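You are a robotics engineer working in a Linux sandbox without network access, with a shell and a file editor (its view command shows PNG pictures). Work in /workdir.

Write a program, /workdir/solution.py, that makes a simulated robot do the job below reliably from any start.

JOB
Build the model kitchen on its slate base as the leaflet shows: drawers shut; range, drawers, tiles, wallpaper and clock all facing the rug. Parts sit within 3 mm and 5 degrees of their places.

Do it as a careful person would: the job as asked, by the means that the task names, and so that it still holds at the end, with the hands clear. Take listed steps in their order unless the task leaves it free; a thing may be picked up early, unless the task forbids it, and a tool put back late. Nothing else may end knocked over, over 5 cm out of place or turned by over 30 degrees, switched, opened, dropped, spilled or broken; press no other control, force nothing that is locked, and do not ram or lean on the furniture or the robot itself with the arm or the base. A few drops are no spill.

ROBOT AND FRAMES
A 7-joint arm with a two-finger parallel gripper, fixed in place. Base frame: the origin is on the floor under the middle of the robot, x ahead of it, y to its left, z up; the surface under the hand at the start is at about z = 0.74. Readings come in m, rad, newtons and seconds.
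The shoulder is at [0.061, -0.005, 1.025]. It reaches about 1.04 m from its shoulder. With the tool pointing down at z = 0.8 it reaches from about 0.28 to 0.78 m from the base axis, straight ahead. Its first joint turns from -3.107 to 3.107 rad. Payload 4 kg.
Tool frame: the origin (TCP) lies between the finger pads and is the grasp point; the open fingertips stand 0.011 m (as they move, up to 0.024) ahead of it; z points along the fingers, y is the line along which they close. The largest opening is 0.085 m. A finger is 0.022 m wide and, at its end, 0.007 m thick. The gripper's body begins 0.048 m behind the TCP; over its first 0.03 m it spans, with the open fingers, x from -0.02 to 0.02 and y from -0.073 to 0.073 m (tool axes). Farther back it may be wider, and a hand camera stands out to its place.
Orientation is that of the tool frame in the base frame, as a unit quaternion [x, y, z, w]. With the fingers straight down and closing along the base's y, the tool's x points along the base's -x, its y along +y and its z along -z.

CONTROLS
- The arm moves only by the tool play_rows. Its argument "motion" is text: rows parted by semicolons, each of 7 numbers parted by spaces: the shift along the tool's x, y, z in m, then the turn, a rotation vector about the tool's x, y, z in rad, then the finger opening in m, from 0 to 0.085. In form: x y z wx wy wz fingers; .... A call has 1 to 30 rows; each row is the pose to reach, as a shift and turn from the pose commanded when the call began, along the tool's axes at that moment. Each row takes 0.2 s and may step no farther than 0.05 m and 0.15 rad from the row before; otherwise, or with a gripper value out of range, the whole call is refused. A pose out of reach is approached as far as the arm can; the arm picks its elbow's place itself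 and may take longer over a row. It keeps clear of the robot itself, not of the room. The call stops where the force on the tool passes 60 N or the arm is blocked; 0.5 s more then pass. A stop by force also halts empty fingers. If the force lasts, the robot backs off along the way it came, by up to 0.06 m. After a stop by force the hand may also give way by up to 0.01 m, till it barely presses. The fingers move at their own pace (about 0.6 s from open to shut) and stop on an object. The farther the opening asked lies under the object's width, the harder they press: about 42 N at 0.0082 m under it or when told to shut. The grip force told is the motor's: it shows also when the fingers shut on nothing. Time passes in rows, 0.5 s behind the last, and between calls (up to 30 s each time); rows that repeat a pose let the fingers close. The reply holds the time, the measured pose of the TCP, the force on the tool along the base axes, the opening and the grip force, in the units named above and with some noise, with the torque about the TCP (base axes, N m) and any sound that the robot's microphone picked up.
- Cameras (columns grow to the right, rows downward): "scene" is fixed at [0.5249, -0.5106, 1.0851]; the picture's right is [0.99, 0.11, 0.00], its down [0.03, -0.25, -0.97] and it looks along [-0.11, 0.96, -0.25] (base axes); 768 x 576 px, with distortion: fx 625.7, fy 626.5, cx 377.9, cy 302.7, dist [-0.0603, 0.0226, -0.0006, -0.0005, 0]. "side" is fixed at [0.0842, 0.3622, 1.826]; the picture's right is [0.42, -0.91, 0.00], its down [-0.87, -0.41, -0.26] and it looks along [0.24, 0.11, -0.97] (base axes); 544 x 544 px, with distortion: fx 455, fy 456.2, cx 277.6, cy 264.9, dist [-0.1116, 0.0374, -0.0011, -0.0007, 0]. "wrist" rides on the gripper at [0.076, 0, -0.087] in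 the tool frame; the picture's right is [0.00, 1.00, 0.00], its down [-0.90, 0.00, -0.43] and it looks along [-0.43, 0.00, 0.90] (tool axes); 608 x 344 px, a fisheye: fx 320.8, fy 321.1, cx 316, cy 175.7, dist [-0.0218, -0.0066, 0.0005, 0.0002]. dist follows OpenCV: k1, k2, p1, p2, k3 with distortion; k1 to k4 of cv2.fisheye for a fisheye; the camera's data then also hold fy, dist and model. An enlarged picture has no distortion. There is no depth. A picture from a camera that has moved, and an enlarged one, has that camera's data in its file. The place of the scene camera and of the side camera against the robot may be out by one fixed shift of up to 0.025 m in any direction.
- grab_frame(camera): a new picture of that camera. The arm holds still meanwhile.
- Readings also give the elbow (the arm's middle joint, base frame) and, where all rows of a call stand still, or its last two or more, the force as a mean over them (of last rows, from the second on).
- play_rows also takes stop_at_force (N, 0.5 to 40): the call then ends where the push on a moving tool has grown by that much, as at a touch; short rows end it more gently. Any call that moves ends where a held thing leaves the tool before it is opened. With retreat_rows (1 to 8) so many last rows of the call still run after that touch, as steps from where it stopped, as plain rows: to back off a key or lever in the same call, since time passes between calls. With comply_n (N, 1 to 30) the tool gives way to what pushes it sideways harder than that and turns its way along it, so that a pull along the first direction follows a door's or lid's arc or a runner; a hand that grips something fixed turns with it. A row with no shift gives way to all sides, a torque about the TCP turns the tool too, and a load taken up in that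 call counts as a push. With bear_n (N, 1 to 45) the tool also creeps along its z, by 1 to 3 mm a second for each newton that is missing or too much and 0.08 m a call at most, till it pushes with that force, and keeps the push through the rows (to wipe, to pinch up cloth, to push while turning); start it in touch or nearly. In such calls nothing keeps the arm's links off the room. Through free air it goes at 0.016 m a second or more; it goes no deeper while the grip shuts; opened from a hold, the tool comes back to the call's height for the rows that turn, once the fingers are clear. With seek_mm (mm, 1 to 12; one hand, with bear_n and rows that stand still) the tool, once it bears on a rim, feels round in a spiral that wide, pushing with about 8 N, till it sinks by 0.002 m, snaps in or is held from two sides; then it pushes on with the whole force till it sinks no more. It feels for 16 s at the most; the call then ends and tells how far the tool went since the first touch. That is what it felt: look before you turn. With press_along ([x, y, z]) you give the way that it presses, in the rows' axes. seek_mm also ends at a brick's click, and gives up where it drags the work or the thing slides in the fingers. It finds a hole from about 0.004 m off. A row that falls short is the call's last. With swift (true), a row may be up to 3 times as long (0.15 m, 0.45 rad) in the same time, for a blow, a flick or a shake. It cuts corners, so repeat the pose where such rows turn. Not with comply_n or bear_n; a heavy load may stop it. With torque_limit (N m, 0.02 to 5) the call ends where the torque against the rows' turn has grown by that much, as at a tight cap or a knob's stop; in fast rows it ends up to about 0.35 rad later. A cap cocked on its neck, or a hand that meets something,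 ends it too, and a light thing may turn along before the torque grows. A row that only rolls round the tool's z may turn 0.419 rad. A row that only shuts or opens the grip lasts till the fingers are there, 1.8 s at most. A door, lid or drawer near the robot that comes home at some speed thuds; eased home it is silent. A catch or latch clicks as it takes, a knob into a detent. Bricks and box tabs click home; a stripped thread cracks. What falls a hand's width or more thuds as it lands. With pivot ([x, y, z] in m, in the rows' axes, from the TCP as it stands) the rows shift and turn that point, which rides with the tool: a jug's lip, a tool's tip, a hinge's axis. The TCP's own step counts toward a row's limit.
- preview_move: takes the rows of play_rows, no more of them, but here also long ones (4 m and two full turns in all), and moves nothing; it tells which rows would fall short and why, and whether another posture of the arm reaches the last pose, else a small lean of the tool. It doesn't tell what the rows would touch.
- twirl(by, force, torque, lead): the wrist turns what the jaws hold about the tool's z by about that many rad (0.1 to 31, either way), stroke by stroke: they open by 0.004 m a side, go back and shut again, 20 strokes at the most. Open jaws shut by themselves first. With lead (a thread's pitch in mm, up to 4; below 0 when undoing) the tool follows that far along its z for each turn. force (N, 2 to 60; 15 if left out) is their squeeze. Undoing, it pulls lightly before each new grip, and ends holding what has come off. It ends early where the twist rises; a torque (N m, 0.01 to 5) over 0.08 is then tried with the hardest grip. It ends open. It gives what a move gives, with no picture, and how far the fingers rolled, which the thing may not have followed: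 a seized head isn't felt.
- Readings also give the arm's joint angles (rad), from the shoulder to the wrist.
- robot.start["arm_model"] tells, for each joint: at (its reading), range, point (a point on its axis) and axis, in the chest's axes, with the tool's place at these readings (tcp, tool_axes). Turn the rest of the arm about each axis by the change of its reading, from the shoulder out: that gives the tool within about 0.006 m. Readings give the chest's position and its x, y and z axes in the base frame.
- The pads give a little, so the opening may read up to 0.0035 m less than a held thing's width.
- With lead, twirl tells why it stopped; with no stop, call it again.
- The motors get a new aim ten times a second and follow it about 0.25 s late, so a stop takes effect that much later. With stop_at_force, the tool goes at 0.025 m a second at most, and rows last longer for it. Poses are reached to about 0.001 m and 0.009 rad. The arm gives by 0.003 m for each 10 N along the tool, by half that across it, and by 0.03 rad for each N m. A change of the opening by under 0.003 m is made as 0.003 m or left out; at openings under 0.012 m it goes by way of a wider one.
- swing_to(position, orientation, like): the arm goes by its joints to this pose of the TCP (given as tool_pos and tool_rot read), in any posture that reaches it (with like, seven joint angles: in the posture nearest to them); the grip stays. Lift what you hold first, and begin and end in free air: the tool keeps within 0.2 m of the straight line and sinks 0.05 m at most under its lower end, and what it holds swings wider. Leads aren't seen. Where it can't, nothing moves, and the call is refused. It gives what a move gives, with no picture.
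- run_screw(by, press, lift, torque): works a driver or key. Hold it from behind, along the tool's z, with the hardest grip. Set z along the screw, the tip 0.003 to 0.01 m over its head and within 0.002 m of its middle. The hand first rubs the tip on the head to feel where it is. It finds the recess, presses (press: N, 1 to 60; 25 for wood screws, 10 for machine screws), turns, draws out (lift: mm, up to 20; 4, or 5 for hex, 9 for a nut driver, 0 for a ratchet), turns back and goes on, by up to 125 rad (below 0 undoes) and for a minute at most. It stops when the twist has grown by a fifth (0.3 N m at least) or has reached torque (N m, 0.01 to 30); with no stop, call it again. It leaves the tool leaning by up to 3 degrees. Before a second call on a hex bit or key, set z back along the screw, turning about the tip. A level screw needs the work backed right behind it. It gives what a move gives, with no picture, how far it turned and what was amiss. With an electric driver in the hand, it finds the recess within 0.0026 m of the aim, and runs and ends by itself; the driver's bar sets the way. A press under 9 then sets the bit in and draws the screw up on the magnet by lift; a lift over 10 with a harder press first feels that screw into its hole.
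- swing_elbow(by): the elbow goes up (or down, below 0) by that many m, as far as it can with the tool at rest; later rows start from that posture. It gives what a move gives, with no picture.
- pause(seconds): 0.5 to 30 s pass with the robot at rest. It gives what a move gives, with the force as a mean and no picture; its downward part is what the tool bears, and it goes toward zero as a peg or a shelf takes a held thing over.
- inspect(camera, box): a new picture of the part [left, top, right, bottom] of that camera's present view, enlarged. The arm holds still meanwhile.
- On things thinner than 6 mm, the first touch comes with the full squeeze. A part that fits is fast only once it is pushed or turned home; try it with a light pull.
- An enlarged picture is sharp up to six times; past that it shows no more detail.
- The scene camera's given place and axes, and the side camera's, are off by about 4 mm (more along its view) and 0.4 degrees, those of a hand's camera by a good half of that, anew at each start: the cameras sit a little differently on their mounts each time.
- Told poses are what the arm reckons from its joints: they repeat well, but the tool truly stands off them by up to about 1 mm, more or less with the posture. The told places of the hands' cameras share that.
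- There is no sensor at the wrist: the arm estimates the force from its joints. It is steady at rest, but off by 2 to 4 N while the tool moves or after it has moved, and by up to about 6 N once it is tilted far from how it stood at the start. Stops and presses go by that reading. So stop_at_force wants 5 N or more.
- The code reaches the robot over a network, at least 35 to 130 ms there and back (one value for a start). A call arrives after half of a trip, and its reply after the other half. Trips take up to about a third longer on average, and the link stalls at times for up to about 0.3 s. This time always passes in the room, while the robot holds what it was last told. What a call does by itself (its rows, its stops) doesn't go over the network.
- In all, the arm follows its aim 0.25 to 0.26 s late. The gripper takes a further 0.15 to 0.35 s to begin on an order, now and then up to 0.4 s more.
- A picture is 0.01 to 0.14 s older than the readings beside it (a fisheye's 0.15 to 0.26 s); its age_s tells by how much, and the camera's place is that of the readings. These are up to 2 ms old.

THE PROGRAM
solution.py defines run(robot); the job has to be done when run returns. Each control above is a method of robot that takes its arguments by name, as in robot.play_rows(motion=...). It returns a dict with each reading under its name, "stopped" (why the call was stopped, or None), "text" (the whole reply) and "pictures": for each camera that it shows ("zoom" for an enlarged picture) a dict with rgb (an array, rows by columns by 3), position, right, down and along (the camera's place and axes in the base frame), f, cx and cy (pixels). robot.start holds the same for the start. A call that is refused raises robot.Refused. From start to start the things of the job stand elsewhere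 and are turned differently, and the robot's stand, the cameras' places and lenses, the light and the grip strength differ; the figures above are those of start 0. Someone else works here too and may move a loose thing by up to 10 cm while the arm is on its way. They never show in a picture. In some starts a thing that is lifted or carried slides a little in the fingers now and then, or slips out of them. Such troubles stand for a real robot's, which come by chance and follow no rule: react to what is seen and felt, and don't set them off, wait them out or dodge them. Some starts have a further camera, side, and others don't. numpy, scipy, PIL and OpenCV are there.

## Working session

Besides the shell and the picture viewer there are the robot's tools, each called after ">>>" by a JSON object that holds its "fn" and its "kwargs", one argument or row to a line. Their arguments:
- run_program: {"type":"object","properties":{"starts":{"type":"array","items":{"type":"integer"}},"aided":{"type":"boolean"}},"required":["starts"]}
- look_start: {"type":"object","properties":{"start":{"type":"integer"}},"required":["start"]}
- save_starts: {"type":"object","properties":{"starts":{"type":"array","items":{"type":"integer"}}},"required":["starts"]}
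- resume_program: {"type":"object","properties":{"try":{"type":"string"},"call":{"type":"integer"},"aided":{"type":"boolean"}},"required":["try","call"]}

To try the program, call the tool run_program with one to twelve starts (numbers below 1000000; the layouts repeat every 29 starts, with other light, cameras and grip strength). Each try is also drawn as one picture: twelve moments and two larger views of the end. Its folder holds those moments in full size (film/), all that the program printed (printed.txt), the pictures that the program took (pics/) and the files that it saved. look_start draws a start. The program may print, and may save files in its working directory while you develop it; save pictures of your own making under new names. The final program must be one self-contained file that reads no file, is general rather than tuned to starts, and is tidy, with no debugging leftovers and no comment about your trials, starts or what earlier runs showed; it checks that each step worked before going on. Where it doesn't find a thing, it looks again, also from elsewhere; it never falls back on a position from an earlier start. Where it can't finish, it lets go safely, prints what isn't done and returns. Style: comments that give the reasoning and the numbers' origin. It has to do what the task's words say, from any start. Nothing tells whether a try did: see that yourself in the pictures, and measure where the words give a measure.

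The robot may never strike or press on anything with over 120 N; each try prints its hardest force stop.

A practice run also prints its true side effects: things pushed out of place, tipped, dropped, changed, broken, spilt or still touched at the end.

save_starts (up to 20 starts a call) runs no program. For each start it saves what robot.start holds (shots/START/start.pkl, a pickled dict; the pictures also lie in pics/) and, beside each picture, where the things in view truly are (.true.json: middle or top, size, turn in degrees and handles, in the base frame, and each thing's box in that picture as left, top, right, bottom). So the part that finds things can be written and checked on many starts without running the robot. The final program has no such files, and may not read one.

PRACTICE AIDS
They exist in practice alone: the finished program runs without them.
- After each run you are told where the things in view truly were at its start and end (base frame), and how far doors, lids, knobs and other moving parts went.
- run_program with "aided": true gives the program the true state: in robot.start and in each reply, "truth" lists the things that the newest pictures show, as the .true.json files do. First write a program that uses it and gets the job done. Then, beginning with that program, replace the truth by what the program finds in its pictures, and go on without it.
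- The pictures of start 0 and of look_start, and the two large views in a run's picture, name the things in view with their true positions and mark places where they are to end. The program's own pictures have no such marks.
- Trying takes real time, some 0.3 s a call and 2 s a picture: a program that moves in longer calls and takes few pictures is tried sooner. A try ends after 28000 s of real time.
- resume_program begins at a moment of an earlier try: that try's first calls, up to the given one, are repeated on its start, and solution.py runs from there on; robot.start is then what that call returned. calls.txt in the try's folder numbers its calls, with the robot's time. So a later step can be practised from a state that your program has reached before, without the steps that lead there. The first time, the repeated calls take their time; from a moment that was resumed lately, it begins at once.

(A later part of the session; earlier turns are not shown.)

```bash
cd /workdir; cat src/j_build.py
```

```text
# ---------------------------------------------------------------- the leaflet's steps

class Place(NamedTuple):
    kind: Kind
    T: np.ndarray  # in the base's frame
    on: object  # the number of the place that it rests on; None for the base
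    sink: float  # how far pegs or a slot take it in


def leaflet_places():
    places = []

    def add(kind, on, x, y, z, sink):
        places.append(Place(kind, (np.eye(4) if on is None else places[on].T) @ flat(x * MM, y * MM, z * MM), on, sink * MM))
        return len(places) - 1

    carcasses = [add(CARCASS, None, x, PEG_ROW + 2.3, 0, 7) for x in (-97, 97)]
    for carcass, shelf in itertools.product(carcasses, (9.1, 28.6, 48.1)):
        add(DRAWER, carcass, 0, -4, shelf, 43)
    for carcass in carcasses:
        add(WORKTOP, carcass, 0, -2.3, 68.6, 4.4)
    stove = add(RANGE, None, 0, PEG_ROW, 0, 7)
    for kind, x in ((SCONES, -42), (LID, 6.2), (LID, 45.2)):
        add(kind, stove, x, 0.2, 71.5, 5.3)
    tiles = add(TILES, None, 0, TILE_SLOT, -16, 16)
    mantel = add(MANTEL, tiles, 0, 0, 122, 8)
    for kind, x, sink in ((PLANT, -64.9, 5.4), (VASE, -19.7, 5.4), (CLOCK, 60.2, 4.9)):
        add(kind, mantel, x, 0, 17.3, sink)
    add(WALL, None, 0, WALL_SLOT, -16, 16)
    return places


PLACES = leaflet_places()
NEAR_ENOUGH = 2.4 * MM, 4 * DEG  # the job allows 3 mm and 5 degrees; the rest is for the error of measuring
PEG_PLAY = 0.3 * MM  # the holes are 0.5 mm wider than the pegs on each side
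DRAWER_PLAY = 1.3 * MM  # between a drawer's sides and the shelf above
PEG_TRIES = np.vstack([np.zeros((1, 3)), lathe([(1.4 * MM, 0)], sides=6)[[0, 3, 1, 4, 2, 5]]])  # a peg's point finds a hole 1.3 mm off
PUSHING_TILT, PUSHING_GAP = 30 * DEG, 0.02  # the fingertips lead, and push at two points


class Fitter(Handler):
    """Puts parts on their pegs and drawers into their carcasses."""

    def part_at(self, number):
        return self.base if number is None else next((thing for thing in self.world.things if thing.place == number), None)

    def target(self, place):
        """Where the part is to go: with what it rests on, but using the pegs' play so that errors do not add up."""
        ideal = self.base.T @ place.T
        if place.on is None:
            return ideal
        actual = self.part_at(place.on).T @ inv(PLACES[place.on].T) @ place.T
        return moved(actual, np.clip((ideal - actual)[:3, 3] / 2, -PEG_PLAY, PEG_PLAY) * [1, 1, 0] * (place.kind is not DRAWER))

    def shift(self, thing, T):
        """Notes a new pose of a thing, and of all that is built on it."""
        for number, place in enumerate(PLACES):
            if self.part_at(number) and self.part_at(place.on) is thing:
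                self.shift(self.part_at(number), T @ inv(thing.T) @ self.part_at(number).T)
        thing.T = T

    def built(self):
        return [self.part_at(number) for number in range(len(PLACES)) if self.part_at(number)]

    def fit_model(self, views, reaches=CLOSE_FIT):
        """Measures the base together with the parts that show from above and sit firmly on it."""
        firm = [thing for thing in self.built() if thing.kind in (WORKTOP, RANGE, SCONES, LID)]
        riders, others = [(thing.shape, inv(self.base.T) @ thing.T) for thing in firm], self.world.bodies(self.base, *firm)
        fit = refine(BASE.shape, self.base.T, views, reaches, level_slack(self.base.T, 2 * MM, 0.01), others, riders, BLUR)
        log(f"  model#{len(SAVED) - 1} {fit.share:.2f} {fit.length / MM:.0f}", (fit.T[:3, 3] - self.base.T[:3, 3]) / MM, f"{yaw_of(fit.T @ inv(self.base.T)) / DEG:.1f}")  # DEV
        return fit

    def loose(self, *kinds):
        return [thing for thing in self.world.things if thing.kind in kinds and thing.place is None]

    def plan_for(self, thing, source, place, world=None):
        target, ups, world = self.target(place), [source[2, :3], EZ], world or self.world
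        if place.kind is not DRAWER:
            return plan_move(world, thing, source, target, grasps(thing.kind, ups))
        # The camera has to be over the drawer's back, or else the drawer hides the carcass from it.
        out, options = -target[:3, 1], [grasp for grasp in grasps(DRAWER, ups, pinches=PINCHES[DRAWER][:1]) if grasp.G[1, 0] > 0]
        for depth in (0.029, 0.023):  # the hand lets go of it half way in
            way = np.vstack([np.outer(np.linspace(0, depth + 0.012, 4), out), STRAIGHT_UP[1:] + out * (depth + 0.012)])
            plan = plan_move(world, thing, source, moved(target, out * (place.sink - depth)), options, way)
            if plan:
                return plan
        return None

    def plan_stage(self, thing, place):
        """A move to a free spot that leaves the thing as nearly upright as can be, and handy for the next move."""
        kind, up = thing.kind, thing.T[2, :3]

        def handy(T):
            if T[2, 2] > 0.9:
                return place is None or self.plan_for(thing, T, place)
            rests = [rest for rest in kind.rests if rest[2, 2] > T[2, 2] + 0.5]
            return any(feasible(self.world, thing, T, grasps(kind, [T[2, :3], rest[2, :3]])) for rest in rests)

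        for skews in ((0,), SKEWS):
            for rest in [rest for rest in kind.rests if rest[2, 2] > up[2] - 0.3]:
                options = feasible(self.world, thing, thing.T, grasps(kind, [up, rest[2, :3]], skews))
                spots = self.free_spots(thing, rest) if options else []
                for yaw, spot in itertools.product(np.array([0, 1, -1, 2, -2, 3, -3, 4]) * np.pi / 4, spots):
                    T = pose(spot[:3, 3], turn(EZ * yaw) @ spot[:3, :3])
                    plan = plan_move(self.world, thing, thing.T, T, options)
                    if plan and handy(plan.target):
                        return plan
        return None

    def stage(self, thing, place=None):
        """Moves a loose part to a better spot; tells whether there was a way to."""
        plan = self.plan_stage(thing, place)
        if plan:
            log("stage", thing.kind.name, round(plan.cost, 2), plan.grasp.G[:3, 2], round(plan.grasp.skew / DEG), plan.source[2, :3], plan.target[2, :3])  # DEV
            self.take(thing, plan)
            self.set_down(plan.target, plan.release)
        return bool(plan)

    def approach(self, place, seat, shifts):
        """Brings the held part to these shifts from its seat, measuring from each where its support is."""
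        support, views = self.part_at(place.on), []
        self.go(moved(self.target(place) @ seat @ inv(self.hold), shifts[0]))
        for k, shift in enumerate(shifts):
            if k:
                self.steer(moved(self.target(place) @ seat, shift))
            self.check_hold()
            X = support.centre if support.shape.radius < 0.06 else self.target(place)[:3, 3]
            views.append(self.picture(X, min(support.shape.radius + 0.012, 0.1)))
            # The range's dark top hardly shows against the slate, so there the model is measured as a whole.
            anchor, fit = (self.base, self.fit_model(views)) if support.kind is RANGE else (support, self.fit(support, views))
            if fit.share < SEEN:
                raise Lost(anchor, "is not in its place", True)
            self.shift(anchor, fit.T)

    def seat(self, place, plan):
        thing, seat = self.held, inv(self.target(place)) @ plan.target
        self.arm.tag = "seat"  # DEV
        heights = list(place.sink + np.array([0.025, 0.01, 0.004]))
        if place.kind is RANGE:  # it goes down between the worktops with 2 mm to spare, so it is lined up above them
            heights[:1] = CARCASS.shape.hi[2] + np.array([0.025, 0.012, -0.02])
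        self.approach(place, seat, np.outer(heights, EZ))
        target = self.target(place) @ seat
        self.feel_in(target, place.sink, PEG_TRIES)
        self.release(plan.release)
        self.withdraw(thing, target)
        thing.T = thing.T @ inv(seat)
        if apart(thing.T, self.target(place))[0] > NEAR_ENOUGH[0]:
            raise Lost(thing, "stands beside its place", True)

    def slide_in(self, place, plan):
        drawer, carcass, out = self.held, self.part_at(place.on), -self.target(place)[:3, 1]
        depth = place.sink - apart(self.target(place), plan.target)[0]
        mouth = flat(0, -place.sink, DRAWER_PLAY / 2)
        self.arm.tag = "drawer"  # DEV
        self.approach(place, mouth, [out * 0.012 + EZ * 0.04, out * 0.012 + EZ * 0.015, out * 0.005])
        # A carcass tips too easily for the arm to feel it, so the camera watches it after each short step.
        for inside in (0.003, 0.009, depth):
            T = self.target(place) @ mouth @ flat(0, inside, 0)
            self.steer(T, stride=0.004, stop_at_force=TOUCH)
            fit = self.fit(carcass, [self.view_of(carcass)])
            log("  inside", round(inside, 3), self.error(T) @ T[:3, :3] / MM, self.arm.force)  # DEV
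            if fit.share < SEEN or apart(fit.T, carcass.T)[0] > 1.2 * MM or self.error(T) @ out > 1.5 * MM:
                raise Trouble("the drawer caught on the carcass")
        self.release(plan.release)
        self.way_back = []
        self.move([moved(self.arm.aim, out * 0.025)])
        self.push_shut(drawer, place)

    def push_shut(self, drawer, place):
        carcass, shut = self.part_at(place.on), self.target(place)
        out, z = -shut[:3, 1], turn(EX * PUSHING_TILT) @ -EZ
        R = shut[:3, :3] @ np.c_[np.cross(EX, z), EX, z]
        R = max((R, R @ turn(EZ * np.pi)), key=lambda R: R[:, 1] @ self.arm.aim[:3, 1])
        corner = fingertip(PUSHING_GAP) * R[:, 2] + PAD_WIDTH / 2 * R[:, 0] * np.sign(R[2, 0])
        front = np.array([0, DRAWER.shape.lo[1], DRAWER.shape.middle[2]])
        self.arm.grip = PUSHING_GAP
        self.move([pose(apply(drawer.T, front) + out * 0.012 - corner, R)])
        if self.fit(drawer, [self.view_of(carcass, 0.03)]).share < SEEN:
            raise Lost(drawer, "has not stayed in the carcass", True)
        # The last 6 mm go by position: the base would slide at 6 N, before a stop could take effect.
        self.enter(pose(apply(shut, front) + out * 0.006 - corner, R), stride=0.005, stop_at_force=TOUCH)
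        self.enter(pose(apply(shut, front) - out * 0.3 * MM - corner, R), stride=0.002, pressing=True)
        self.arm.pause()
        log("  pushed", apply(inv(shut), self.arm.tool[:3, 3] + corner) / MM - front / MM, self.arm.force)  # DEV
        drawer.T, views, self.way_back = shut, [], []
        for shift in (out * 0.015, out * 0.015 + EZ * 0.06):
            self.move([moved(self.arm.aim, shift)])
            views.append(self.view_of(carcass))
        self.shift(carcass, self.fit(carcass, views).T)
        drawer.T = self.fit(drawer, views).T
```

```bash
cd /workdir; cat src/b_arm.py src/h_grasp.py
```

```text
# ---------------------------------------------------------------- the arm and its hand

TABLE = 0.740
# Link lengths as robot.start["arm_model"] gives them: upper arm, forearm, wrist to TCP.
SHOULDER = np.array([0.06, 0.0, 1.0247])
UPPER_ARM, FOREARM, HAND = 0.4208, 0.3143, 0.3095
REACH = 0.722  # of the wrist; leaves the elbow bent by 20 degrees, clear of the stretched posture
MAST = 1.55  # rad; beyond this turn of the first joint the elbow has to dodge the mast on the robot's stand
WIDE_OPEN = 0.085
DOWN = np.diag([1.0, -1.0, -1.0])  # fingers straight down, camera towards +x
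CAMERA = pose((0.076, 0, -0.087), turn(EY * -0.4444) @ turn(EZ * np.pi / 2))  # in the tool frame


def joints(T):
    """Joint angles for a tool pose with the elbow at its highest; None where the arm cannot go."""
    w = T[:3, 3] - HAND * T[:3, 2] - SHOULDER
    d = np.linalg.norm(w)
    if d > REACH or np.hypot(w[0], w[1]) < 0.23 or d < 0.27:
        return None
    q1 = np.arctan2(w[1], w[0])
    q4 = np.arccos((d * d - UPPER_ARM ** 2 - FOREARM ** 2) / (2 * UPPER_ARM * FOREARM))
    q2 = np.arccos(w[2] / d) - np.arctan2(FOREARM * np.sin(q4), UPPER_ARM + FOREARM * np.cos(q4))
    W = (turn(EZ * q1) @ turn(EY * (q2 + q4))).T @ T[:3, :3]
    q5, q6, q7 = -np.arctan2(W[1, 2], W[0, 2]), np.arccos(np.clip(W[2, 2], -1, 1)), -np.arctan2(-W[2, 1], W[2, 0])
    # Joint 6 ends at 2.04 and joint 7 at 3.05. The shoulder would flip over near q2 = 0, and the wrist
    # where the hand does not bend down from the forearm.
    if q2 < 0.05 or q6 * np.cos(q5) < 0.3 or q6 > 1.97 or abs(q7) > 2.95:
        return None
    return np.array([q1, q2, 0.0, q4, q5, q6, q7])


def fingertip(opening):
    """How far the fingertips stand ahead of the TCP: they swing on links 57 mm long."""
    return 0.0243 - 0.965 * (0.0569 - np.sqrt(0.05715 ** 2 - (opening / 2 - 0.005) ** 2))


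def prism(x, outline):
    """A (y, z) outline drawn out from -x to x."""
    return np.array([(s * x, y, z) for s in (1, -1) for y, z in outline], float)


@functools.lru_cache(None)
def hand_shape(millimetres):
    """Fingers, linkage, body, camera and last arm link at that opening, as measured in pictures."""
    y, tip = millimetres / 2, fingertip(millimetres * MM) / MM
    crank_y, crank_z = np.interp(millimetres, (0, 30, 85), (62, 67, 70)), -np.interp(millimetres, (0, 30, 85), (63, 70, 90))
    finger = [prism(11, [(y, tip), (y + 7, tip), (y + 7, tip - 37.5), (y, tip - 37.5)]),
              prism(7.5, [(y + 7, tip - 6), (y + 13.5, tip - 7), (y + 17, tip - 38), (y + 7, tip - 38)]),
              prism(14, [(y + 5, tip - 38), (y + 14, tip - 33), (y + 31, tip - 41), (crank_y, crank_z),
                         (crank_y, crank_z - 14), (35, -105), (10, -60)]),
              prism(19.5, [(y + 3, tip - 49), (y + 16, tip - 46), (28, -75), (6, -62)])]
    body = [box(-20, 20, -36, 36, -100, -48), lathe([(39, -150), (39, -92)], sides=10),
            lathe([(47, -370), (47, -150)], sides=10), box(-55, -30, -18, 18, -120, -80),
            box(32, 77, -43, 43, -162, -137)]
    camera = box(35, 98, -18, 18, -120, -80)
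    seen = finger + [f * [1, -1, 1] for f in finger] + body[:1]
    return Shape(seen + body[1:] + [camera], step=5), Shape(seen, step=50)


def hand(opening):
    return hand_shape(round(opening / MM))[0]


class Arm:
    """The robot's calls in terms of tool poses in the base frame."""

    def __init__(self, robot):
        self.robot, self.lens = robot, robot.start["pictures"]["wrist"]
        self.mount = np.eye(4)  # where the wrist camera truly sits, against its told place
        self.offset = np.zeros(3)  # of the camera's told place against the tool's; up to 1 mm
        self.tag = ""  # DEV
        self.note(robot.start)
        self.aim, self.grip, self.stop = self.tool, WIDE_OPEN, None

    def note(self, reply):
        self.reply, self.opening = reply, reply["opening"]
        self.tool = pose(reply["tool_pos"] + self.offset, Rotation.from_quat(reply["tool_rot"]).as_matrix())
        self.force = np.array(reply.get("mean force", reply["wrist_force"]))
        for key in set(reply) - KNOWN:  # DEV
            log("  REPLY", key, reply[key])  # DEV

    def pause(self, seconds=0.5):
        self.note(self.robot.pause(seconds=seconds))

    def follow(self, poses, stride=0.035, pressing=False, **options):
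        """Goes through the poses in straight lines; tells whether it got to the end.

        Rows count from the commanded pose, so that is tracked here; only after a stop, or where
        the arm could not reach, is it taken anew from the readings. An arm that meets something
        gives like a spring and keeps its aim; a pressing one is meant to.
        """
        rows, last = [], self.aim
        for T in poses:
            far, angle = apart(last, T)
            count = int(max(1, np.ceil(far / stride), np.ceil(angle / 0.12)))
            rows += [between(last, T, (k + 1) / count) for k in range(count)]
            last = T
        # 16 rows keep a call's turn under 2 rad, where rotation vectors still step evenly.
        for first in range(0, len(rows), 16):
            steps = [inv(self.aim) @ T for T in rows[first:first + 16]]
            motion = ";".join(" ".join(f"{v:.6f}" for v in (*D[:3, 3], *turn_of(D), self.grip)) for D in steps)
            self.note(self.robot.play_rows(motion=motion, **options))
            end = self.aim @ steps[-1]
            self.aim, self.stop = pose(end[:3, 3], turn(turn_of(end))), self.reply["stopped"]
            if self.stop or not (pressing or self.arrived()):
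                log("  short", self.stop, np.round(apart(self.tool, self.aim), 4), self.force)  # DEV
                reached = not self.stop and "short by" not in self.reply["text"]
                self.pause()
                if self.stop or not self.arrived():
                    sprung = reached and np.linalg.norm(self.force) > 3.5
                    self.aim, self.stop = self.aim if sprung else self.tool, self.stop or "short of its aim"
                    return False
        return True

    def arrived(self):
        far, angle = apart(self.tool, self.aim)
        return far < 4 * MM and angle < 0.03

        self.grip = float(np.clip(opening, 0, WIDE_OPEN))
        self.note(self.robot.play_rows(motion=f"0 0 0 0 0 0 {self.grip:.4f}"))

    def pixel(self, X):
        """Where points show in the fisheye picture."""
        Y = apply(inv(self.tool @ CAMERA), X)
        r = np.maximum(np.hypot(Y[..., 0], Y[..., 1]), 1e-9)
        angle = np.arctan2(r, Y[..., 2])
        return (self.lens["f"] * angle / r)[..., None] * Y[..., :2] + [self.lens["cx"], self.lens["cy"]]

    def picture(self, X=None, half=1.0):
        """An enlarged picture of what lies within `half` (m) of the point X, or of the middle."""
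        self.pause()  # the picture is 0.2 s old, and the arm takes a while over its last millimetre
        size = np.array(self.lens["rgb"].shape[1::-1])
        middle, span = size / 2, size[1] / 2
        if X is not None:
            far = np.linalg.norm(X - apply(self.tool, CAMERA[:3, 3]))
            span = np.clip(self.lens["f"] * np.arctan(half / far), size[1] / 10, span)
            middle = np.clip(self.pixel(X), span, size - span)
        reply = self.robot.inspect(camera="wrist", box=[int(round(v)) for v in (*(middle - span), *(middle + span))])
        view = View(reply["pictures"]["zoom"], self.mount, self.opening)
        SAVED.append(dict(tag=self.tag, pic=view.picture, opening=self.opening))  # DEV
        # Poses are counted as the camera's places are, so that what is seen can be aimed at.
        shift = view.tool[:3, 3] - self.tool[:3, 3]
        self.offset, self.aim, self.tool = self.offset + shift, moved(self.aim, shift), view.tool
        return view


def polar(T):
    """A tool pose as bearing, radius, height, lean (two numbers) and roll, seen from the shoulder."""
    x, y, _ = T[:3, 3] - SHOULDER
    bearing = np.arctan2(y, x)
    R = turn(EZ * -bearing) @ T[:3, :3]
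    lean = unit(np.cross(-EZ, R[:, 2])) * np.arccos(np.clip(-R[2, 2], -1, 1))
    return np.array([bearing, np.hypot(x, y), T[2, 3], lean[0], lean[1], yaw_of(turn(-lean) @ R)])


def from_polar(c):
    R = turn(EZ * c[0]) @ turn([c[3], c[4], 0]) @ turn(EZ * c[5]) @ DOWN
    return pose((SHOULDER[0] + c[1] * np.cos(c[0]), SHOULDER[1] + c[1] * np.sin(c[0]), c[2]), R)


# ---------------------------------------------------------------- choosing a grasp

TIP_CLEARANCE = 1.8 * MM  # over what a part stands on; the tool truly stands up to 1 mm off its told pose
SKEWS = np.arange(-32, 33, 4) * DEG  # for things that the hand reaches only when it leans across the pads
PAD_WIDTH, PAD_LENGTH, PAD_THICKNESS = 22 * MM, 37.5 * MM, 7 * MM


class Grasp(NamedTuple):
    cost: float
    G: np.ndarray  # the tool's pose in the part's frame
    axis: np.ndarray  # the part's axis that the pads close along
    width: float
    openings: tuple  # to come with, the roomiest first
    skew: float  # of the pads against the faces; the part turns by that once it is free to


def grasps(kind, ups, skews=(0,), pinches=None):
    """Ways to take a part that keep the fingertips off what it stands on; `ups` are the part's axes that point up."""
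    found = []
    for number, (axis, block) in enumerate(pinches or PINCHES[kind]):
        lo, hi = block.min(0) * MM, block.max(0) * MM
        middle, width = (lo + hi) / 2, (hi - lo) @ axis
        faces, flanks = (np.array(list(itertools.product(*(np.linspace(a, b, 2 if k else n) for a, b, k in zip(low, hi, axis))))) - middle
                         for low, n in ((lo, 5), (lo * [1, 1, 0], 25)))  # the flanks go on down to the part's foot
        for pitch, skew in itertools.product(np.arange(-180, 180, 5) * DEG, skews):
            z = turn(axis * pitch) @ -(EY if axis[2] else EZ)
            R = np.c_[np.cross(axis, z), axis, z] @ turn(EX * skew)
            lean = max(np.arccos(np.clip(-R[:, 2] @ up, -1, 1)) for up in ups)
            if lean > 61 * DEG:
                continue
            x, _, z = (faces @ R).T
            _, y, along = (flanks @ R).T
            y = y[along < z.max() + 4 * MM]
            # A skewed hand dips one fingertip the deeper the wider it opens, so it opens only just enough.
            openings = tuple(min(w, WIDE_OPEN) for w in (np.ptp(y) + np.array([0.012, 0.006]) if skew else width + np.array([0.02, 0.009])))
            aside = np.arange(-12, 13) * MM
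            depth = np.full(len(aside), z.max() + 3 * MM)
            for up in ups:
                ux, uy, uz = up @ R
                room = middle @ up - (kind.shape.corners @ up).min() - TIP_CLEARANCE - PAD_WIDTH / 2 * abs(ux)
                depth = np.minimum(depth, (room + aside * ux - (openings[-1] / 2 + PAD_THICKNESS) * abs(uy)) / -uz)
            inside = np.minimum(PAD_WIDTH / 2 - np.abs(x - aside[:, None]), depth[:, None] - z)
            inside = np.clip(np.minimum(inside, PAD_LENGTH + z - depth[:, None]) / (3 * MM), 0, 1)
            cover = np.minimum(*(inside[:, faces @ axis * side > 0].mean(1) for side in (1, -1)))
            k = np.argmax(cover - 2 * np.abs(aside))
            if cover[k] > 0.15:
                G = pose(middle + R @ [aside[k], (y.min() + y.max()) / 2, depth[k] - fingertip(width)], R)
                cost = 0.6 * lean + 0.5 * (1 - cover[k]) + 0.12 * min(number, 3) + 2 * abs(skew)
                found += [Grasp(cost, G @ spin(EZ * flip), axis, width, openings, -skew if flip else skew) for flip in (0, np.pi)]
    return sorted(found, key=lambda grasp: grasp.cost)


def alike(kind, T):
    """The poses in which the thing looks just as it does in this one."""
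    return [T @ spin(EZ * a) for a in np.linspace(0, 2 * np.pi, (kind.turns or 24) if abs(T[2, 2]) > 0.9 else 1, endpoint=False)]


def strain(T):
    """How near the arm is to its limits there; infinite beyond them."""
    q = joints(T)
    if q is None:
        return np.inf
    beyond = np.maximum([q[0] - MAST, 0.2 - q[1], 0.7 - q[3], 0.5 - q[5], abs(q[6]) - 2.6], 0)
    return 0.05 * abs(q[6]) + beyond @ [0.5, 1, 0.5, 1, 0.5]


class Plan(NamedTuple):
    cost: float
    grasp: Grasp
    source: np.ndarray  # the part's pose, turned to suit the grasp if it looks the same that way
    target: np.ndarray
    opening: float  # at the source
    release: float  # opening at the target


def easiest(world, thing, poses, grasp, openings, way):
    """Among these poses of the thing, the one where the grasp is easiest to make; `way` lists shifts that the hand comes by."""
    best = np.inf, None, None
    strains = [max(strain(moved(T @ grasp.G, shift)) for shift in (way[0], way[-1])) for T in poses]
    for k in np.argsort(strains):
        for number, opening in enumerate(openings):
            if strains[k] + 0.1 * number >= best[0]:
                break
            hands = [(hand(opening), moved(poses[k] @ grasp.G, shift)) for shift in way]
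            if lowest(hands) < TABLE + MM or min(gap(*body, thing.shape, poses[k], MM) for body in hands) < MM:
                continue
            hands.append((hand(grasp.width), hands[0][1]))
            room = world.clearance(hands, 10 * MM, [thing])
            cost = strains[k] + 0.1 * number + 0.6 * (1 - room / (10 * MM))
            if room > 1.2 * MM and cost < best[0]:
                best = cost, poses[k], opening
    return best


STRAIGHT_UP = np.outer([0, 0.012, 0.025, 0.04, 0.06, 0.085], EZ)


def feasible(world, thing, T, options):
    """The best few of the grasps that can be made on the thing at that pose."""
    good = (grasp for grasp in options if easiest(world, thing, alike(thing.kind, T), grasp, grasp.openings, STRAIGHT_UP)[1] is not None)
    return list(itertools.islice(good, 12))


def plan_move(world, thing, source, target, options, way=STRAIGHT_UP):
    """The best of the grasps that suits both ends, or None."""
    best = None
    for grasp in options:
        if best and grasp.cost >= best.cost:
            break
        first = easiest(world, thing, alike(thing.kind, source), grasp, grasp.openings, STRAIGHT_UP)
        if first[1] is None or best and grasp.cost + first[0] >= best.cost:
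            continue
        second = easiest(world, thing, alike(thing.kind, target), aligned(grasp), grasp.width + np.array([0.012, 0.006]), way)
        if second[1] is not None and not (best and grasp.cost + first[0] + second[0] >= best.cost):
            best = Plan(grasp.cost + first[0] + second[0], grasp, first[1], second[1], first[2], second[2])
    return best


def aligned(grasp):
    """The grasp as it is once the part has turned flat against the pads."""
    tip = pose(EZ * (fingertip(grasp.width) - 8 * MM))
    return grasp._replace(G=grasp.G @ tip @ spin(EX * -grasp.skew) @ inv(tip), skew=0.0)
```

```bash
cd /workdir; cat src/g_scout.py src/f_find.py
```

```text
# ---------------------------------------------------------------- moving about and taking stock

TALLEST = 1.015  # the leaflet's top is at 1.004
OVER_PARTS = TABLE + 0.09  # no loose part is higher than 77 mm
CARRY = TABLE + 0.008  # what slips out of the fingers should not fall far
SURE, LIKELY, POSSIBLE = 0.66, 0.5, 0.33  # grades: parts get 0.55 to 0.9, bare table and shadows under 0.45
FALLEN = 0.56, 0.54, 0.46  # the least grades of a fit in all six ways, as the search widens; chance gets up to 0.53
TOPS = BASE, RACK, CARCASS, WORKTOP, RANGE, MANTEL


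def around(X, half, count=3):
    """A level square of points."""
    steps = np.linspace(-half, half, count)
    return X + np.array([(x, y, 0) for x in steps for y in steps])


class Scout:
    """Moves the hand through the free room, and finds out with its camera what stands where."""

    def __init__(self, robot):
        self.robot, self.arm, self.world = robot, Arm(robot), World()
        self.floor = TALLEST  # the hand stays above this between tasks
        self.held, self.hold = None, None  # the thing in the fingers and its pose in the tool frame
        self.width = 0.0  # of the held thing between the pads
        self.base, self.table_tones = None, None

    def holding(self):
        """Empty fingers go on to the opening that was asked for."""
        return bool(self.held) and self.arm.opening > (self.arm.grip + self.width) / 2

    def load(self):
        openings = [self.arm.opening] if self.held or abs(self.arm.opening - self.arm.grip) < 3 * MM else [self.arm.opening, self.arm.grip]
        return [(hand(opening), np.eye(4)) for opening in openings] + ([(self.held.shape, self.hold)] if self.held else [])

    def load_at(self, T):
        return [(shape, T @ G) for shape, G in self.load()]

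    def move(self, poses, **options):
        if not self.arm.follow(poses, **options):
            log("STOP", self.arm.reply["joint angles"], joints(poses[-1]), polar(poses[-1]), apart(poses[-1], self.arm.tool))  # DEV
            raise Trouble(f"the arm stopped ({self.arm.stop})")

    def go(self, goal):
        """Takes the hand to that pose through free room; what it holds stays low where it can."""
        _, q2, q3, q4, q5, q6, _ = self.arm.reply["joint angles"]
        if not self.held and (min(q2, q4, q6) < 0 or abs(q3) > 1 or abs(q5) > 1.7):
            log("UNFOLD", self.arm.reply["joint angles"])  # DEV
            self.unfold(polar(self.arm.aim)[0])
        # A part may slide on the way, and turn by 8 degrees.
        way = self.held and self.world.low_route(self.arm.aim, goal, self.load(), CARRY, LOW_MARGIN + 0.13 * min(self.held.shape.radius, 0.1))
        log("  low way", way and (len(way), round(max(T[2, 3] for T in way) - goal[2, 3], 3))) if self.held else None  # DEV
        way = way or sum(self.world.route(self.arm.aim, goal, self.load(), self.floor), [])
        for stretch in np.array_split(way, 1 + len(way) // 9):
            self.move(stretch)
            # The arm lets its elbow drift sideways, which would cost reach.
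            if abs(self.arm.reply["joint angles"][2]) > 0.35:
                before = self.arm.reply["joint angles"][2]  # DEV
                self.arm.note(self.robot.swing_elbow(by=0.2))
                log("  elbow", before, self.arm.reply["joint angles"]) if abs(before) > 0.7 or abs(self.arm.reply["joint angles"][2]) > 0.3 else None  # DEV

    def look(self, points, far, towards=EZ, half=1.0, but=()):
        self.go(self.world.viewpoint(points, far, towards, self.arm.aim, self.floor, but))
        return self.arm.picture(points.mean(0), half)

    def looks(self, wishes):
        """Takes those of the looks that the arm can get to."""
        views = []
        for wish in wishes:
            for _ in range(2):
                try:
                    views.append(self.look(*wish))
                    break
                except Trouble as trouble:
                    log("look skipped:", trouble)  # DEV
                    if not self.arm.stop:
                        break
                    self.unfold(polar(self.arm.aim)[0])
        return views

    def unfold(self, bearing):
        """Lifts the hand and brings the arm into the posture that joints() plans with."""
        T = from_polar([min(bearing, MAST - 0.25), 0.48, 1.1, 0, -0.3, 0])
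        self.arm.follow([moved(self.arm.aim, EZ * max(TALLEST + 0.04 - self.arm.aim[2, 3], 0))])
        for _ in range(4):
            try:
                self.arm.note(self.robot.swing_to(position=T[:3, 3].tolist(), like=joints(T).tolist(),
                                                  orientation=Rotation.from_matrix(T[:3, :3]).as_quat().tolist()))
                self.arm.aim, self.arm.stop = T, None
                return
            except self.robot.Refused:  # it is too near the robot's body to swing, so it goes part of the way by rows
                log("  swing refused")  # DEV
                self.arm.follow([between(self.arm.aim, T, 0.4)])
        raise Trouble("the arm cannot unfold")

    def find_base(self):
        """Looks for the base where the fixed camera is aimed, then ever farther to both sides."""
        scene = self.robot.start["pictures"]["scene"]
        bearing = polar(pose(scene["position"] + scene["along"] * (TABLE - scene["position"][2]) / scene["along"][2]))[0]
        self.world.add(STAND, pose(scene["position"]))
        self.unfold(bearing)
        for offset in (0, 1.1, -1.1):
            middle = np.clip(bearing + offset, -2.4, 2.4)
            spots = [from_polar([middle + aside, 0.53, TABLE, 0, 0, 0]) for aside in (-0.45, 0, 0.45)]
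            views = self.looks((around(T[:3, 3], 0.1), 0.4, EZ + 0.3 * T[:3, 0]) for T in spots)
            chart = Chart(views, flat(*SHOULDER[:2], TABLE, middle) @ flat(0.15, -0.6, 0), (0.7, 1.2), cell=2.5 * MM)
            for _, place in chart.candidates(BASE.shape, BASE.upright, 2 * np.pi, 0)[:2]:
                # The camera's mount is not known yet, so one view is fitted on its own, in all six ways.
                poses = [place @ spin(EZ * way) @ BASE.upright for way in (0, np.pi)]
                view = best_views(BASE.shape, poses[0], views, (), 1)
                T, share, _ = max((refine(BASE.shape, T, view, (6, 5, 4, 3, 2, 1.5, 1.5), (0.01,) * 3 + (0.02, 0.02, 0.05)) for T in poses),
                                  key=lambda fit: fit.share)
                if share > 0.5:
                    return flat(*T[:2, 3], TABLE + BASE_HEIGHT, yaw_of(T)), views
        raise Trouble("the base was not found")

    def calibrate(self, B, views, gazes):
        """Adds views of the base from all sides, and works out from them where the camera truly sits on the hand."""
        for far, lean, side, roll in gazes:
            R = from_polar([polar(B)[0], 0, 0, side, -lean, roll])[:3, :3]
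            T = pose(B[:3, 3] - R @ (CAMERA[:3, 3] + far * SIGHT), R)
            T = moved(T, EZ * max(self.floor + 0.015 - T[2, 3], 0))
            if joints(T) is not None and self.world.clearance([(hand(WIDE_OPEN), T)], 0.02) > CRUISE_MARGIN:
                self.go(T)
                views.append(self.arm.picture(B[:3, 3], 0.16))
        self.arm.mount[:], B, agreed = calibrate(BASE.shape, B, views)
        log("calibrated", agreed, self.arm.mount[:3, 3] / MM, turn_of(self.arm.mount) / DEG, B[:3, 3] / MM, yaw_of(B) / DEG)  # DEV
        if agreed < 4:
            raise Trouble("the views of the base do not agree")
        return B

    def fence(self, name, inward, offset):
        self.world.fences[name] = self.base.T[:3, :3] @ inward, apply(self.base.T, -np.multiply(inward, offset))

    def take_stock(self):
        """Finds the tall things from high up, looks behind them, and then finds the loose parts."""
        B, views = self.find_base()
        self.base = self.world.add(BASE, self.calibrate(B, views, [(0.35, 0, 0, roll) for roll in (1.3, 2.6, -1.3, -2.6)]))
        B = pose((*self.base.T[:2, 3], TABLE), self.base.T[:3, :3])
        # The kit lies within half a metre of the base; the room beyond that is never looked at.
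        self.fence("left", EX, 0.59)
        self.fence("right", -EX, 0.59)
        self.fence("back", -EY, 0.3)
        area = B @ flat(-0.6, -0.21, 0), (1.14, 0.62)
        row = (-0.45, -0.27, -0.09, 0.09, 0.27, 0.43)
        spots = [(x, -0.04, 0) for x in row] + [(x, 0.2, 0) for x in row[::-1]] + [(x, 0.22, 0.1) for x in (-0.3, -0.05, 0.25)]
        views += self.looks((around(apply(B, spot), 0.08), 0.36, EZ - 8 * spot[2] * B[:3, 1]) for spot in spots)
        chart = Chart(views, *area, self.world.bodies(), 2 * MM)
        self.table_tones = np.median(chart.tones[chart.seen], 0)
        for kind in (FULL_RACK, LEAFLET):
            found = sightings(kind, chart, self.table_tones, self.world.bodies(), 6, facing=SHOULDER)
            log(kind.name, [(round(g, 2), apply(inv(B), T[:3, 3])[:2] / MM) for g, T in found])  # DEV
            if not found or found[0][0] < POSSIBLE:
                raise Trouble(f"the {kind.name} was not found")
            if kind is FULL_RACK:
                for part, T in {RACK: np.eye(4), **IN_RACK}.items():
                    self.world.add(part, found[0][1] @ T)
            else:  # its foot stands on the table, so the room's wall is no nearer than that
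                self.fence("back", -EY, apply(inv(B) @ self.world.add(kind, found[0][1]).T, kind.shape.corners)[:, 1].max())
        self.floor = OVER_PARTS
        # Only views from another distance tell a shift of the camera from a tilt.
        self.base.T = self.calibrate(self.base.T, views, [(0.19, 0, 0, roll) for roll in (0, 1.4, 2.8, -1.4, -2.8)])
        views += self.look_behind(views, apply(B, [(x, y, 0.01) for x in np.arange(-0.48, 0.43, 0.02) for y in np.arange(-0.16, 0.39, 0.02)]))
        self.arm.tag = "examine"  # DEV
        self.find(STOCK, Chart(views, *area, self.world.bodies()))
        for _ in range(2):
            if all(self.missing(kind) <= 0 for kind in STOCK if kind not in (NUT, HINGE)):
                break
            self.find(STOCK, self.chart(self.comb(*self.whole_table()), *self.whole_table()))
        # What things stand on is table, and a table is convex.
        feet = np.vstack([apply(T, shape.corners) for shape, T in self.world.bodies(*self.world.all(STAND))])
        self.world.table = ConvexHull(feet[feet[:, 2] < TABLE + 0.01, :2]).equations

    def look_behind(self, views, points):
        """Further views of those points that fewer than two views show."""
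        bodies, more = self.world.bodies(), []
        points = np.array([X for X in points if not misplaced(VASE.shape, pose(X), bodies)])
        shown = sum(view.shows(points, bodies, 20) & (np.linalg.norm(points - view.eye, axis=1) < 0.55) for view in views)
        for _ in range(6):
            missed = points[shown < 2]
            near = np.linalg.norm(missed[:, None] - missed, axis=2) < 0.09
            if not len(missed) or near.sum(1).max() < 6:
                break
            patch = missed[near[near.sum(1).argmax()]]
            aside = unit(self.world.random.normal(size=3))
            for view in self.looks([(patch, 0.28, EZ + 0.3 * aside)]):
                more.append(view)
                shown = shown + view.shows(points, bodies, 20)
            shown = shown + 0.5 * (np.linalg.norm(points - patch.mean(0), axis=1) < 0.09)  # gives up on what stays hidden
        return more

    def comb(self, corner, size):
        """Fresh views of an area from close by, each from a side of its own."""
        xs, ys = (np.linspace(0, s, 2 * int(np.ceil(s / 0.17)) + 1)[1::2] for s in size)
        spots = [apply(corner, (x, y, 0.01)) for k, y in enumerate(ys) for x in xs[::1 - 2 * (k % 2)]]
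        spots = [X for X in spots if not misplaced(VASE.shape, pose(X), [thing.body for thing in self.world.all(LEAFLET)])] or spots
        spots *= 3 if len(spots) == 1 else 1
        sides = [turn(EZ * a) @ EX for a in self.world.random.uniform(0, 7) + 2.2 * np.arange(len(spots))]
        return self.looks((around(X, 0.07), 0.26, EZ + 0.3 * side) for X, side in zip(spots, sides))

    def chart(self, views, corner, size, level=TABLE):
        taller = [(shape, T) for shape, T in self.world.bodies() if level == TABLE or apply(T, shape.corners)[:, 2].max() > level + 8 * MM]
        return Chart(views, corner @ flat(-0.03, -0.03, level - TABLE), np.add(size, 0.06), taller, 1.2 * MM)

    def whole_table(self):
        return self.base.T @ flat(-0.52, -0.19, -BASE_HEIGHT), (0.96, 0.58)

    def missing(self, kind):
        return STOCK.get(kind, 1) - len(self.world.all(kind))

    def find(self, kinds, chart):
        """Adds what is missing of these kinds to the world, after a closer look where there is doubt."""
        for kind in kinds:
            if self.missing(kind) <= 0:
                continue
            for grade, T in sightings(kind, chart, self.table_tones, self.world.bodies(), self.missing(kind) + 4):
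                if self.missing(kind) <= 0 or grade < POSSIBLE or misplaced(kind.shape, T, self.world.bodies()):
                    continue
                first = grade  # DEV
                seen = kind
                if kind in (NUT, HINGE):
                    if grade < 0.45:
                        continue
                elif grade < SURE or kind is LID:
                    grade, seen, T = self.examine(kind, T)
                log(f"{kind.name} {first:.2f} -> {seen.name} {grade:.2f}", apply(inv(self.base.T), T[:3, 3])[:2] / MM)  # DEV
                if grade > LIKELY or seen in (NUT, HINGE) and grade > 0.4:
                    self.world.add(seen, T)

    def examine(self, kind, T):
        """Looks at a doubtful find from close by; returns the grade, kind and pose that suit it best."""
        X, radius, bodies = apply(T, kind.shape.middle), kind.shape.radius, self.world.bodies()
        aside = np.cross(EZ, unit(X - SHOULDER))
        views = self.looks((around(X, radius / 2), 0.2 + radius, EZ + side * aside, radius + 0.04) for side in (-0.3, 0.3))
        chart = Chart(views, pose((*(X[:2] - radius - 0.025), TABLE)), (2 * radius + 0.05,) * 2, bodies, MM)
        rivals = [rival for rival in STOCK if self.missing(rival) > 0 and 0.6 < rival.shape.radius / radius < 1.6]
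        found = [(grade, rival, U) for rival in rivals for grade, U in sightings(rival, chart, self.table_tones, bodies, 2)]
        return max(found, key=lambda find: find[0], default=(0, kind, T))

    def hunt(self, kind, views, corner, size, ruled_out, hints):
        """The grade and pose of a fallen thing in the views: on any of its sides, on the table or on top of something."""
        shape, bodies, middle, found = kind.shape, self.world.bodies(), apply(corner, (*np.divide(size, 2), 0)), [(LIKELY, T) for T in hints]
        tops = [apply(thing.T, thing.shape.solids[0])[:, 2].max() for thing in self.world.things
                if thing.kind in TOPS and np.linalg.norm(thing.centre - middle) < thing.shape.radius + np.linalg.norm(size) / 2]
        for level in [TABLE, *{round(top / LAYER): top for top in tops}.values()]:
            chart = self.chart(views, corner, size, level)
            found += [find for rest in kind.rests for find in sightings(kind, chart, self.table_tones, bodies, 2, rest)]
        found, best = [(grade, apply(T, shape.middle), T) for grade, T in sorted(found, key=lambda find: -find[0])], (0, None)
        for _ in range(3):
            found = [find for find in found if all(np.linalg.norm(find[1] - X) > 0.015 for X in ruled_out)]
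            if not found or found[0][0] < 0.8 * POSSIBLE or best[0] > SURE:
                break
            X, turned = found[0][1], self.world.random.uniform(0, 7)
            first = len(SAVED)  # DEV
            close = self.looks((around(X, shape.radius / 2), 0.15 + shape.radius, EZ + 0.45 * turn(EZ * (turned + 2.1 * k)) @ EX, shape.radius + 0.03)
                               for k in range(3))
            seeds = [T for _, Y, T in found if np.linalg.norm(Y - X) < shape.radius][:5]
            grade, T = settle(kind, seeds, close, self.table_tones, bodies)
            # A fit just where the thing was last thought to be is hardly chance.
            expected = any(np.linalg.norm(apply(T, shape.middle) - apply(U, shape.middle)) < 3 * MM and T[2, :3] @ U[2, :3] > 0.99 for U in hints)
            grade = max(grade, (grade + found[0][0]) / 2) + 0.12 * expected
            log(f"hunt#{first} {kind.name} {found[0][0]:.2f} -> {grade:.2f}", apply(inv(self.base.T) @ T, shape.middle) / MM, "up", T[2, :3])  # DEV
            for entry in SAVED[first:]:  # DEV
                entry["fits"] = [(kind.name, T)]  # DEV
            best = max(best, (grade, T), key=lambda entry: entry[0])
            ruled_out.append(X)
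        return best

    def find_again(self, thing, fallen):
        """Finds a part that has got away: round where it was last, farther off, then all over the table."""
        kind, X, ruled_out, best = thing.kind, thing.centre, [], (0, None)
        wanted = self.missing(kind) - 1
        halves = [0.06 + kind.shape.radius, 0.14 + kind.shape.radius][1 - fallen:]
        areas = [(pose((X[0] - half, X[1] - half, TABLE)), (2 * half, 2 * half)) for half in halves] + [self.whole_table()]
        for area, enough in zip(areas, FALLEN[-len(areas):]):
            views = self.comb(*area)
            if not fallen and kind in STOCK:
                self.find([kind], self.chart(views, *area))
                if self.missing(kind) <= wanted:
                    return
            best = max(best, self.hunt(kind, views, *area, ruled_out, [thing.T]), key=lambda entry: entry[0])
            if best[0] > enough:
                self.world.add(kind, best[1])
                return
        raise Trouble(f"the {kind.name} is nowhere to be seen")

    def find_group(self, things):
        """Finds again things that have been moved as one, on the table; the first carries the others."""
        first, X = things[0], things[0].centre
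        solids = [apply(inv(first.T) @ thing.T, solid) / MM for thing in things if thing.kind is not DRAWER for solid in thing.shape.solids]
        kind = Kind("group", Shape(solids, first.shape.paint, 6), (BASE if first.kind is BASE else FULL_RACK).colours)
        area, others = (pose((X[0] - 0.27, X[1] - 0.27, TABLE)), (0.54, 0.54)), self.world.bodies(*things)
        self.floor = TALLEST
        try:
            views = self.looks((around(X + shift, 0.08), 0.36, EZ, 1.0, things) for shift in around(np.zeros(3), 0.1, 2))
        finally:
            self.floor = OVER_PARTS
        found = sightings(kind, Chart(views, *area, others, 2 * MM), self.table_tones, others, 4, facing=SHOULDER)
        log("group", first.kind.name, [(round(g, 2), (T[:3, 3] - first.T[:3, 3]) / MM) for g, T in found])  # DEV
        if not found or found[0][0] < POSSIBLE:
            raise Trouble(f"the {first.kind.name} is nowhere to be seen")
        # A long thing fits nearly as well when shifted along itself, so nearness counts too.
        D = max(found, key=lambda find: find[0] - min(2 * apart(find[1], first.T)[0], 0.1))[1] @ inv(first.T)
        for thing in things:
            thing.T = D @ thing.T


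# ---------------------------------------------------------------- telling things in pictures

def best_views(shape, T, views, others, count):
    X = apply(T, shape.p[::1 + len(shape.p) // 40])
    worth = np.array([view.shows(X, others).mean() ** 2 * view.f / np.linalg.norm(view.eye - X.mean(0)) for view in views])
    return [views[k] for k in np.argsort(-worth)[:count] if worth[k] > 0.1 * worth.max()]


def level_slack(T, shift, yaw):
    """Slack (see refine) of a thing that stays on a level surface, on whichever side it rests."""
    up = np.abs(T[2, :3])
    return np.r_[shift * np.sqrt(np.maximum(1 - up ** 2, 0)), yaw * up]


def footprint(X):
    return cv2.convexHull((X[:, :2] / MM).astype(np.float32))


def misplaced(shape, T, others, leeway=0.0):
    """Whether it would hang in the air, or run into another thing by more than that share of its outline."""
    corners = apply(T, shape.corners)
    outline, bottom = footprint(corners), corners[:, 2].min()
    carried = on_table = bottom < TABLE + 0.012
    for other, U in others:
        theirs = apply(U, other.corners)
        low = theirs[theirs[:, 2] < bottom + 0.04]
        area = cv2.intersectConvexConvex(outline, footprint(low))[0] if len(low) else 0
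        rise = theirs[:, 2].max() - bottom  # pegs stand up to 7 mm out of a top
        if area > 60 + leeway * cv2.contourArea(outline) and (on_table or rise > 8 * MM):
            return True
        carried |= area > 0 and abs(rise) < 8 * MM
    return not carried


def off_hue(kind, tones, table_tones):
    """How far tones are from the nearest of this kind's hues, which count from the table's. Full sun washes hues out."""
    seen, glare, offs = (tones - table_tones)[..., 1:], np.clip((tones[..., 0] - 4.9) / 0.4, 0, 1), []
    for hue in kind.colours[:, 1:]:
        depth = np.clip(seen @ hue / (hue @ hue + 1e-6), 0.75 - 0.55 * glare, 1.3)
        offs.append(np.linalg.norm(seen - depth[..., None] * hue, axis=-1))
    return np.maximum(np.min(offs, 0) - 0.07 - 0.1 * glare, 0)


def off_colour(kind, T, views, table_tones, others):
    """How much the colour within the outline speaks against this kind; brightness counts against the table round it."""
    shape, random, offs = kind.shape, np.random.default_rng(0), []
    inside = apply(T, shape.middle + 0.75 * np.sqrt(random.random((60, 1))) * (random.choice(shape.p, 60) - shape.middle))
    outside = lathe([(shape.radius + 0.012, TABLE)], *apply(T, shape.middle)[:2])
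    for view in views:
        spots = inside[view.shows(inside, others)], outside[view.shows(outside, [*others, (shape, T)])]
        if len(spots[0]):
            tones, table = (view.tones(view.project(X))[:, 0] if len(X) else table_tones[None] for X in spots)
            darker = np.abs(np.median(tones[:, 0]) - np.median(table[:, 0]) - kind.colours[:, 0]).min()
            offs.append(0.6 * np.median(off_hue(kind, tones, table_tones)) + 0.08 * np.clip(darker - 0.35, 0, 1))
    return np.median(offs) if offs else 0.1


def sightings(kind, chart, table_tones, others, count, rest=None, facing=None):
    """Likely poses of that kind of thing on the chart, each with a grade from 0 to about 0.9."""
    shape, leeway, rest = kind.shape, 0.0 if rest is None else 0.4, kind.upright if rest is None else rest
    spins = kind.turns != ROUND or abs(rest[2, 2]) < 0.9
    width, depth, _ = np.ptp(apply(rest, shape.corners), axis=0)
    # From above a thing is easily taken the wrong way round, a nearly square one also sideways.
    ways = np.arange(0, 2 * np.pi, np.pi / 2 if abs(width - depth) < 0.15 * width else np.pi) if spins and kind.turns != 2 else [0]
    blur = min(width, depth, 0.04) / 4 / chart.cell
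    handicap = 0.6 * off_hue(kind, cv2.GaussianBlur(np.where(chart.seen[..., None], chart.tones, table_tones), (0, 0), blur), table_tones)
    found = []
    for score, place in chart.candidates(shape, rest, 2 * np.pi / max(kind.turns, 1) * spins, handicap):
        poses = [place @ spin(EZ * way) @ rest for way in ways]
        poses = [T for T in poses if chart.covers(apply(T, shape.corners), 0.03) and not misplaced(shape, T, others, leeway)]
        poses = [T for T in poses if facing is None or unit(facing - T[:3, 3]) @ T[:3, 1] < -0.2]
        views = best_views(shape, poses[0], chart.views, others, 3 if shape.radius < 0.1 else 6) if poses else []
        if not views:
            continue
        if shape.radius > 0.15:  # its long edges say little about where it stands along them
            shifts = [np.outer(spaced(0.09, 0.003), T[:3, 0]) for T in poses]
            poses = [moved(T, s[search(shape, [T], s, views, 0.003, others).argmax()]) for T, s in zip(poses, shifts)]
        T, share, _ = max((refine(shape, T, views, (4, 3, 2, 1.5, 1.2), level_slack(T, 5 * MM, 0.15 * spins), others) for T in poses),
                          key=lambda fit: fit.evidence)
        found.append(((score + share) / 2 - off_colour(kind, T, views, table_tones, others), T))
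        if len(found) == count:
            break
    return sorted(found, key=lambda sighting: -sighting[0])


def attitudes(kind, seeds):
    """Poses round these ones, tilted in steps of 6 mm at the rim, and for a small thing all its other attitudes too."""
    shape, X = kind.shape, apply(seeds[0], kind.shape.middle)
    steps = np.arange(-3, 4) * min(6 * MM / shape.radius, 10 * DEG)
    poses = [about(apply(T, shape.middle), seeds[0][:3, :3] @ w) @ T for T in seeds for w in across(seeds[0], steps)]
    if shape.radius < 0.06:
        z = np.linspace(-0.99, 0.99, 80)
        ups = np.c_[np.sqrt(1 - z * z)[:, None] * np.c_[np.cos(2.4 * np.arange(80)), np.sin(2.4 * np.arange(80))], z]  # a golden spiral
        if kind.turns == ROUND:
            ups = [turn(EX * a * DEG) @ EZ for a in range(5, 180, 10)]
        tilts = [turn(unit(np.cross(up, EZ)) * np.arccos(up[2])) for up in ups]
        poses += [pose(X, turn(EZ * yaw * DEG) @ R) @ pose(-shape.middle) for R in tilts for yaw in range(0, 360, 15)]
    return poses


def across(T, steps):
    """A grid of turns about the two of a pose's axes that are nearest to level."""
    a, b = np.eye(3)[np.argsort(np.abs(T[2, :3]))[:2]]
    return [s * a + t * b for s in steps for t in steps]


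def lies(shape, T, others):
    """Whether it touches the table or another thing there, and runs into neither. Pegs may reach into it."""
    height = apply(T, shape.corners)[:, 2].min() - TABLE
    touched = [(other, U) for other, U in others if gap(shape, T, other, U, 3 * MM) < 3 * MM]
    deepest = min([height] + [other.distance(apply(inv(U) @ T, shape.p)).min() for other, U in touched])
    return deepest > -2.5 * MM and (height < 3 * MM or bool(touched))


def settle(kind, seeds, views, table_tones, others):
    """The grade and the pose of a thing that lies somewhere near the seeds: any way up, or leaning on something."""
    shape, poses = kind.shape, attitudes(kind, seeds)
    step = max(0.1 * min(shape.radius, 0.04), 2.5 * MM)
    shifts = np.array(list(itertools.product(*[np.arange(-2, 3) * step] * 2, np.arange(-2, 4) * step)))
    scores = search(shape, poses, shifts, views, step)
    starts = [moved(poses[k], shifts[scores[k].argmax()]) for k in np.argsort(-scores.max(1))[:30]]
    slack = (4 * MM,) * 3 + (0.15, 0.15, 0.15 * (kind.turns != ROUND))
    fits = [refine(shape, T, views, (4, 3, 2, 1.2, 0.8, 0.6), slack, others, blur=BLUR) for T in seeds + starts]
    fits = [fit for fit in fits if lies(shape, fit.T, others)]
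    graded = [(fit.evidence - fit.length * off, fit.share - off, fit.T) for fit in fits for off in [off_colour(kind, fit.T, views, table_tones, others)]]
    _, grade, T = max(graded, key=lambda entry: entry[0], default=(0, 0, seeds[0]))
    return grade, levelled(kind, T)


def levelled(kind, T):
    """The pose without what is mere noise in its tilt; a round thing is spun so that its x is level."""
    middle = apply(T, kind.shape.middle)
    if kind.turns == ROUND and abs(T[2, 2]) < 0.999:
        T = T @ spin(EZ * np.arctan2(T[2, 0], -T[2, 1]))
    up = T[:3, :3] @ max((rest[2, :3] for rest in kind.rests), key=lambda up: up @ T[2, :3])
    if up[2] > np.cos(1.2 * MM / min(kind.shape.radius, 0.04)):
        T = about(middle, unit(np.cross(up, EZ)) * np.arccos(min(up[2], 1))) @ T
        height = apply(T, kind.shape.corners)[:, 2].min() - TABLE
        T = moved(T, EZ * sum(level - height for level in (0, BASE_HEIGHT) if abs(level - height) < 2.5 * MM))
    return T
```

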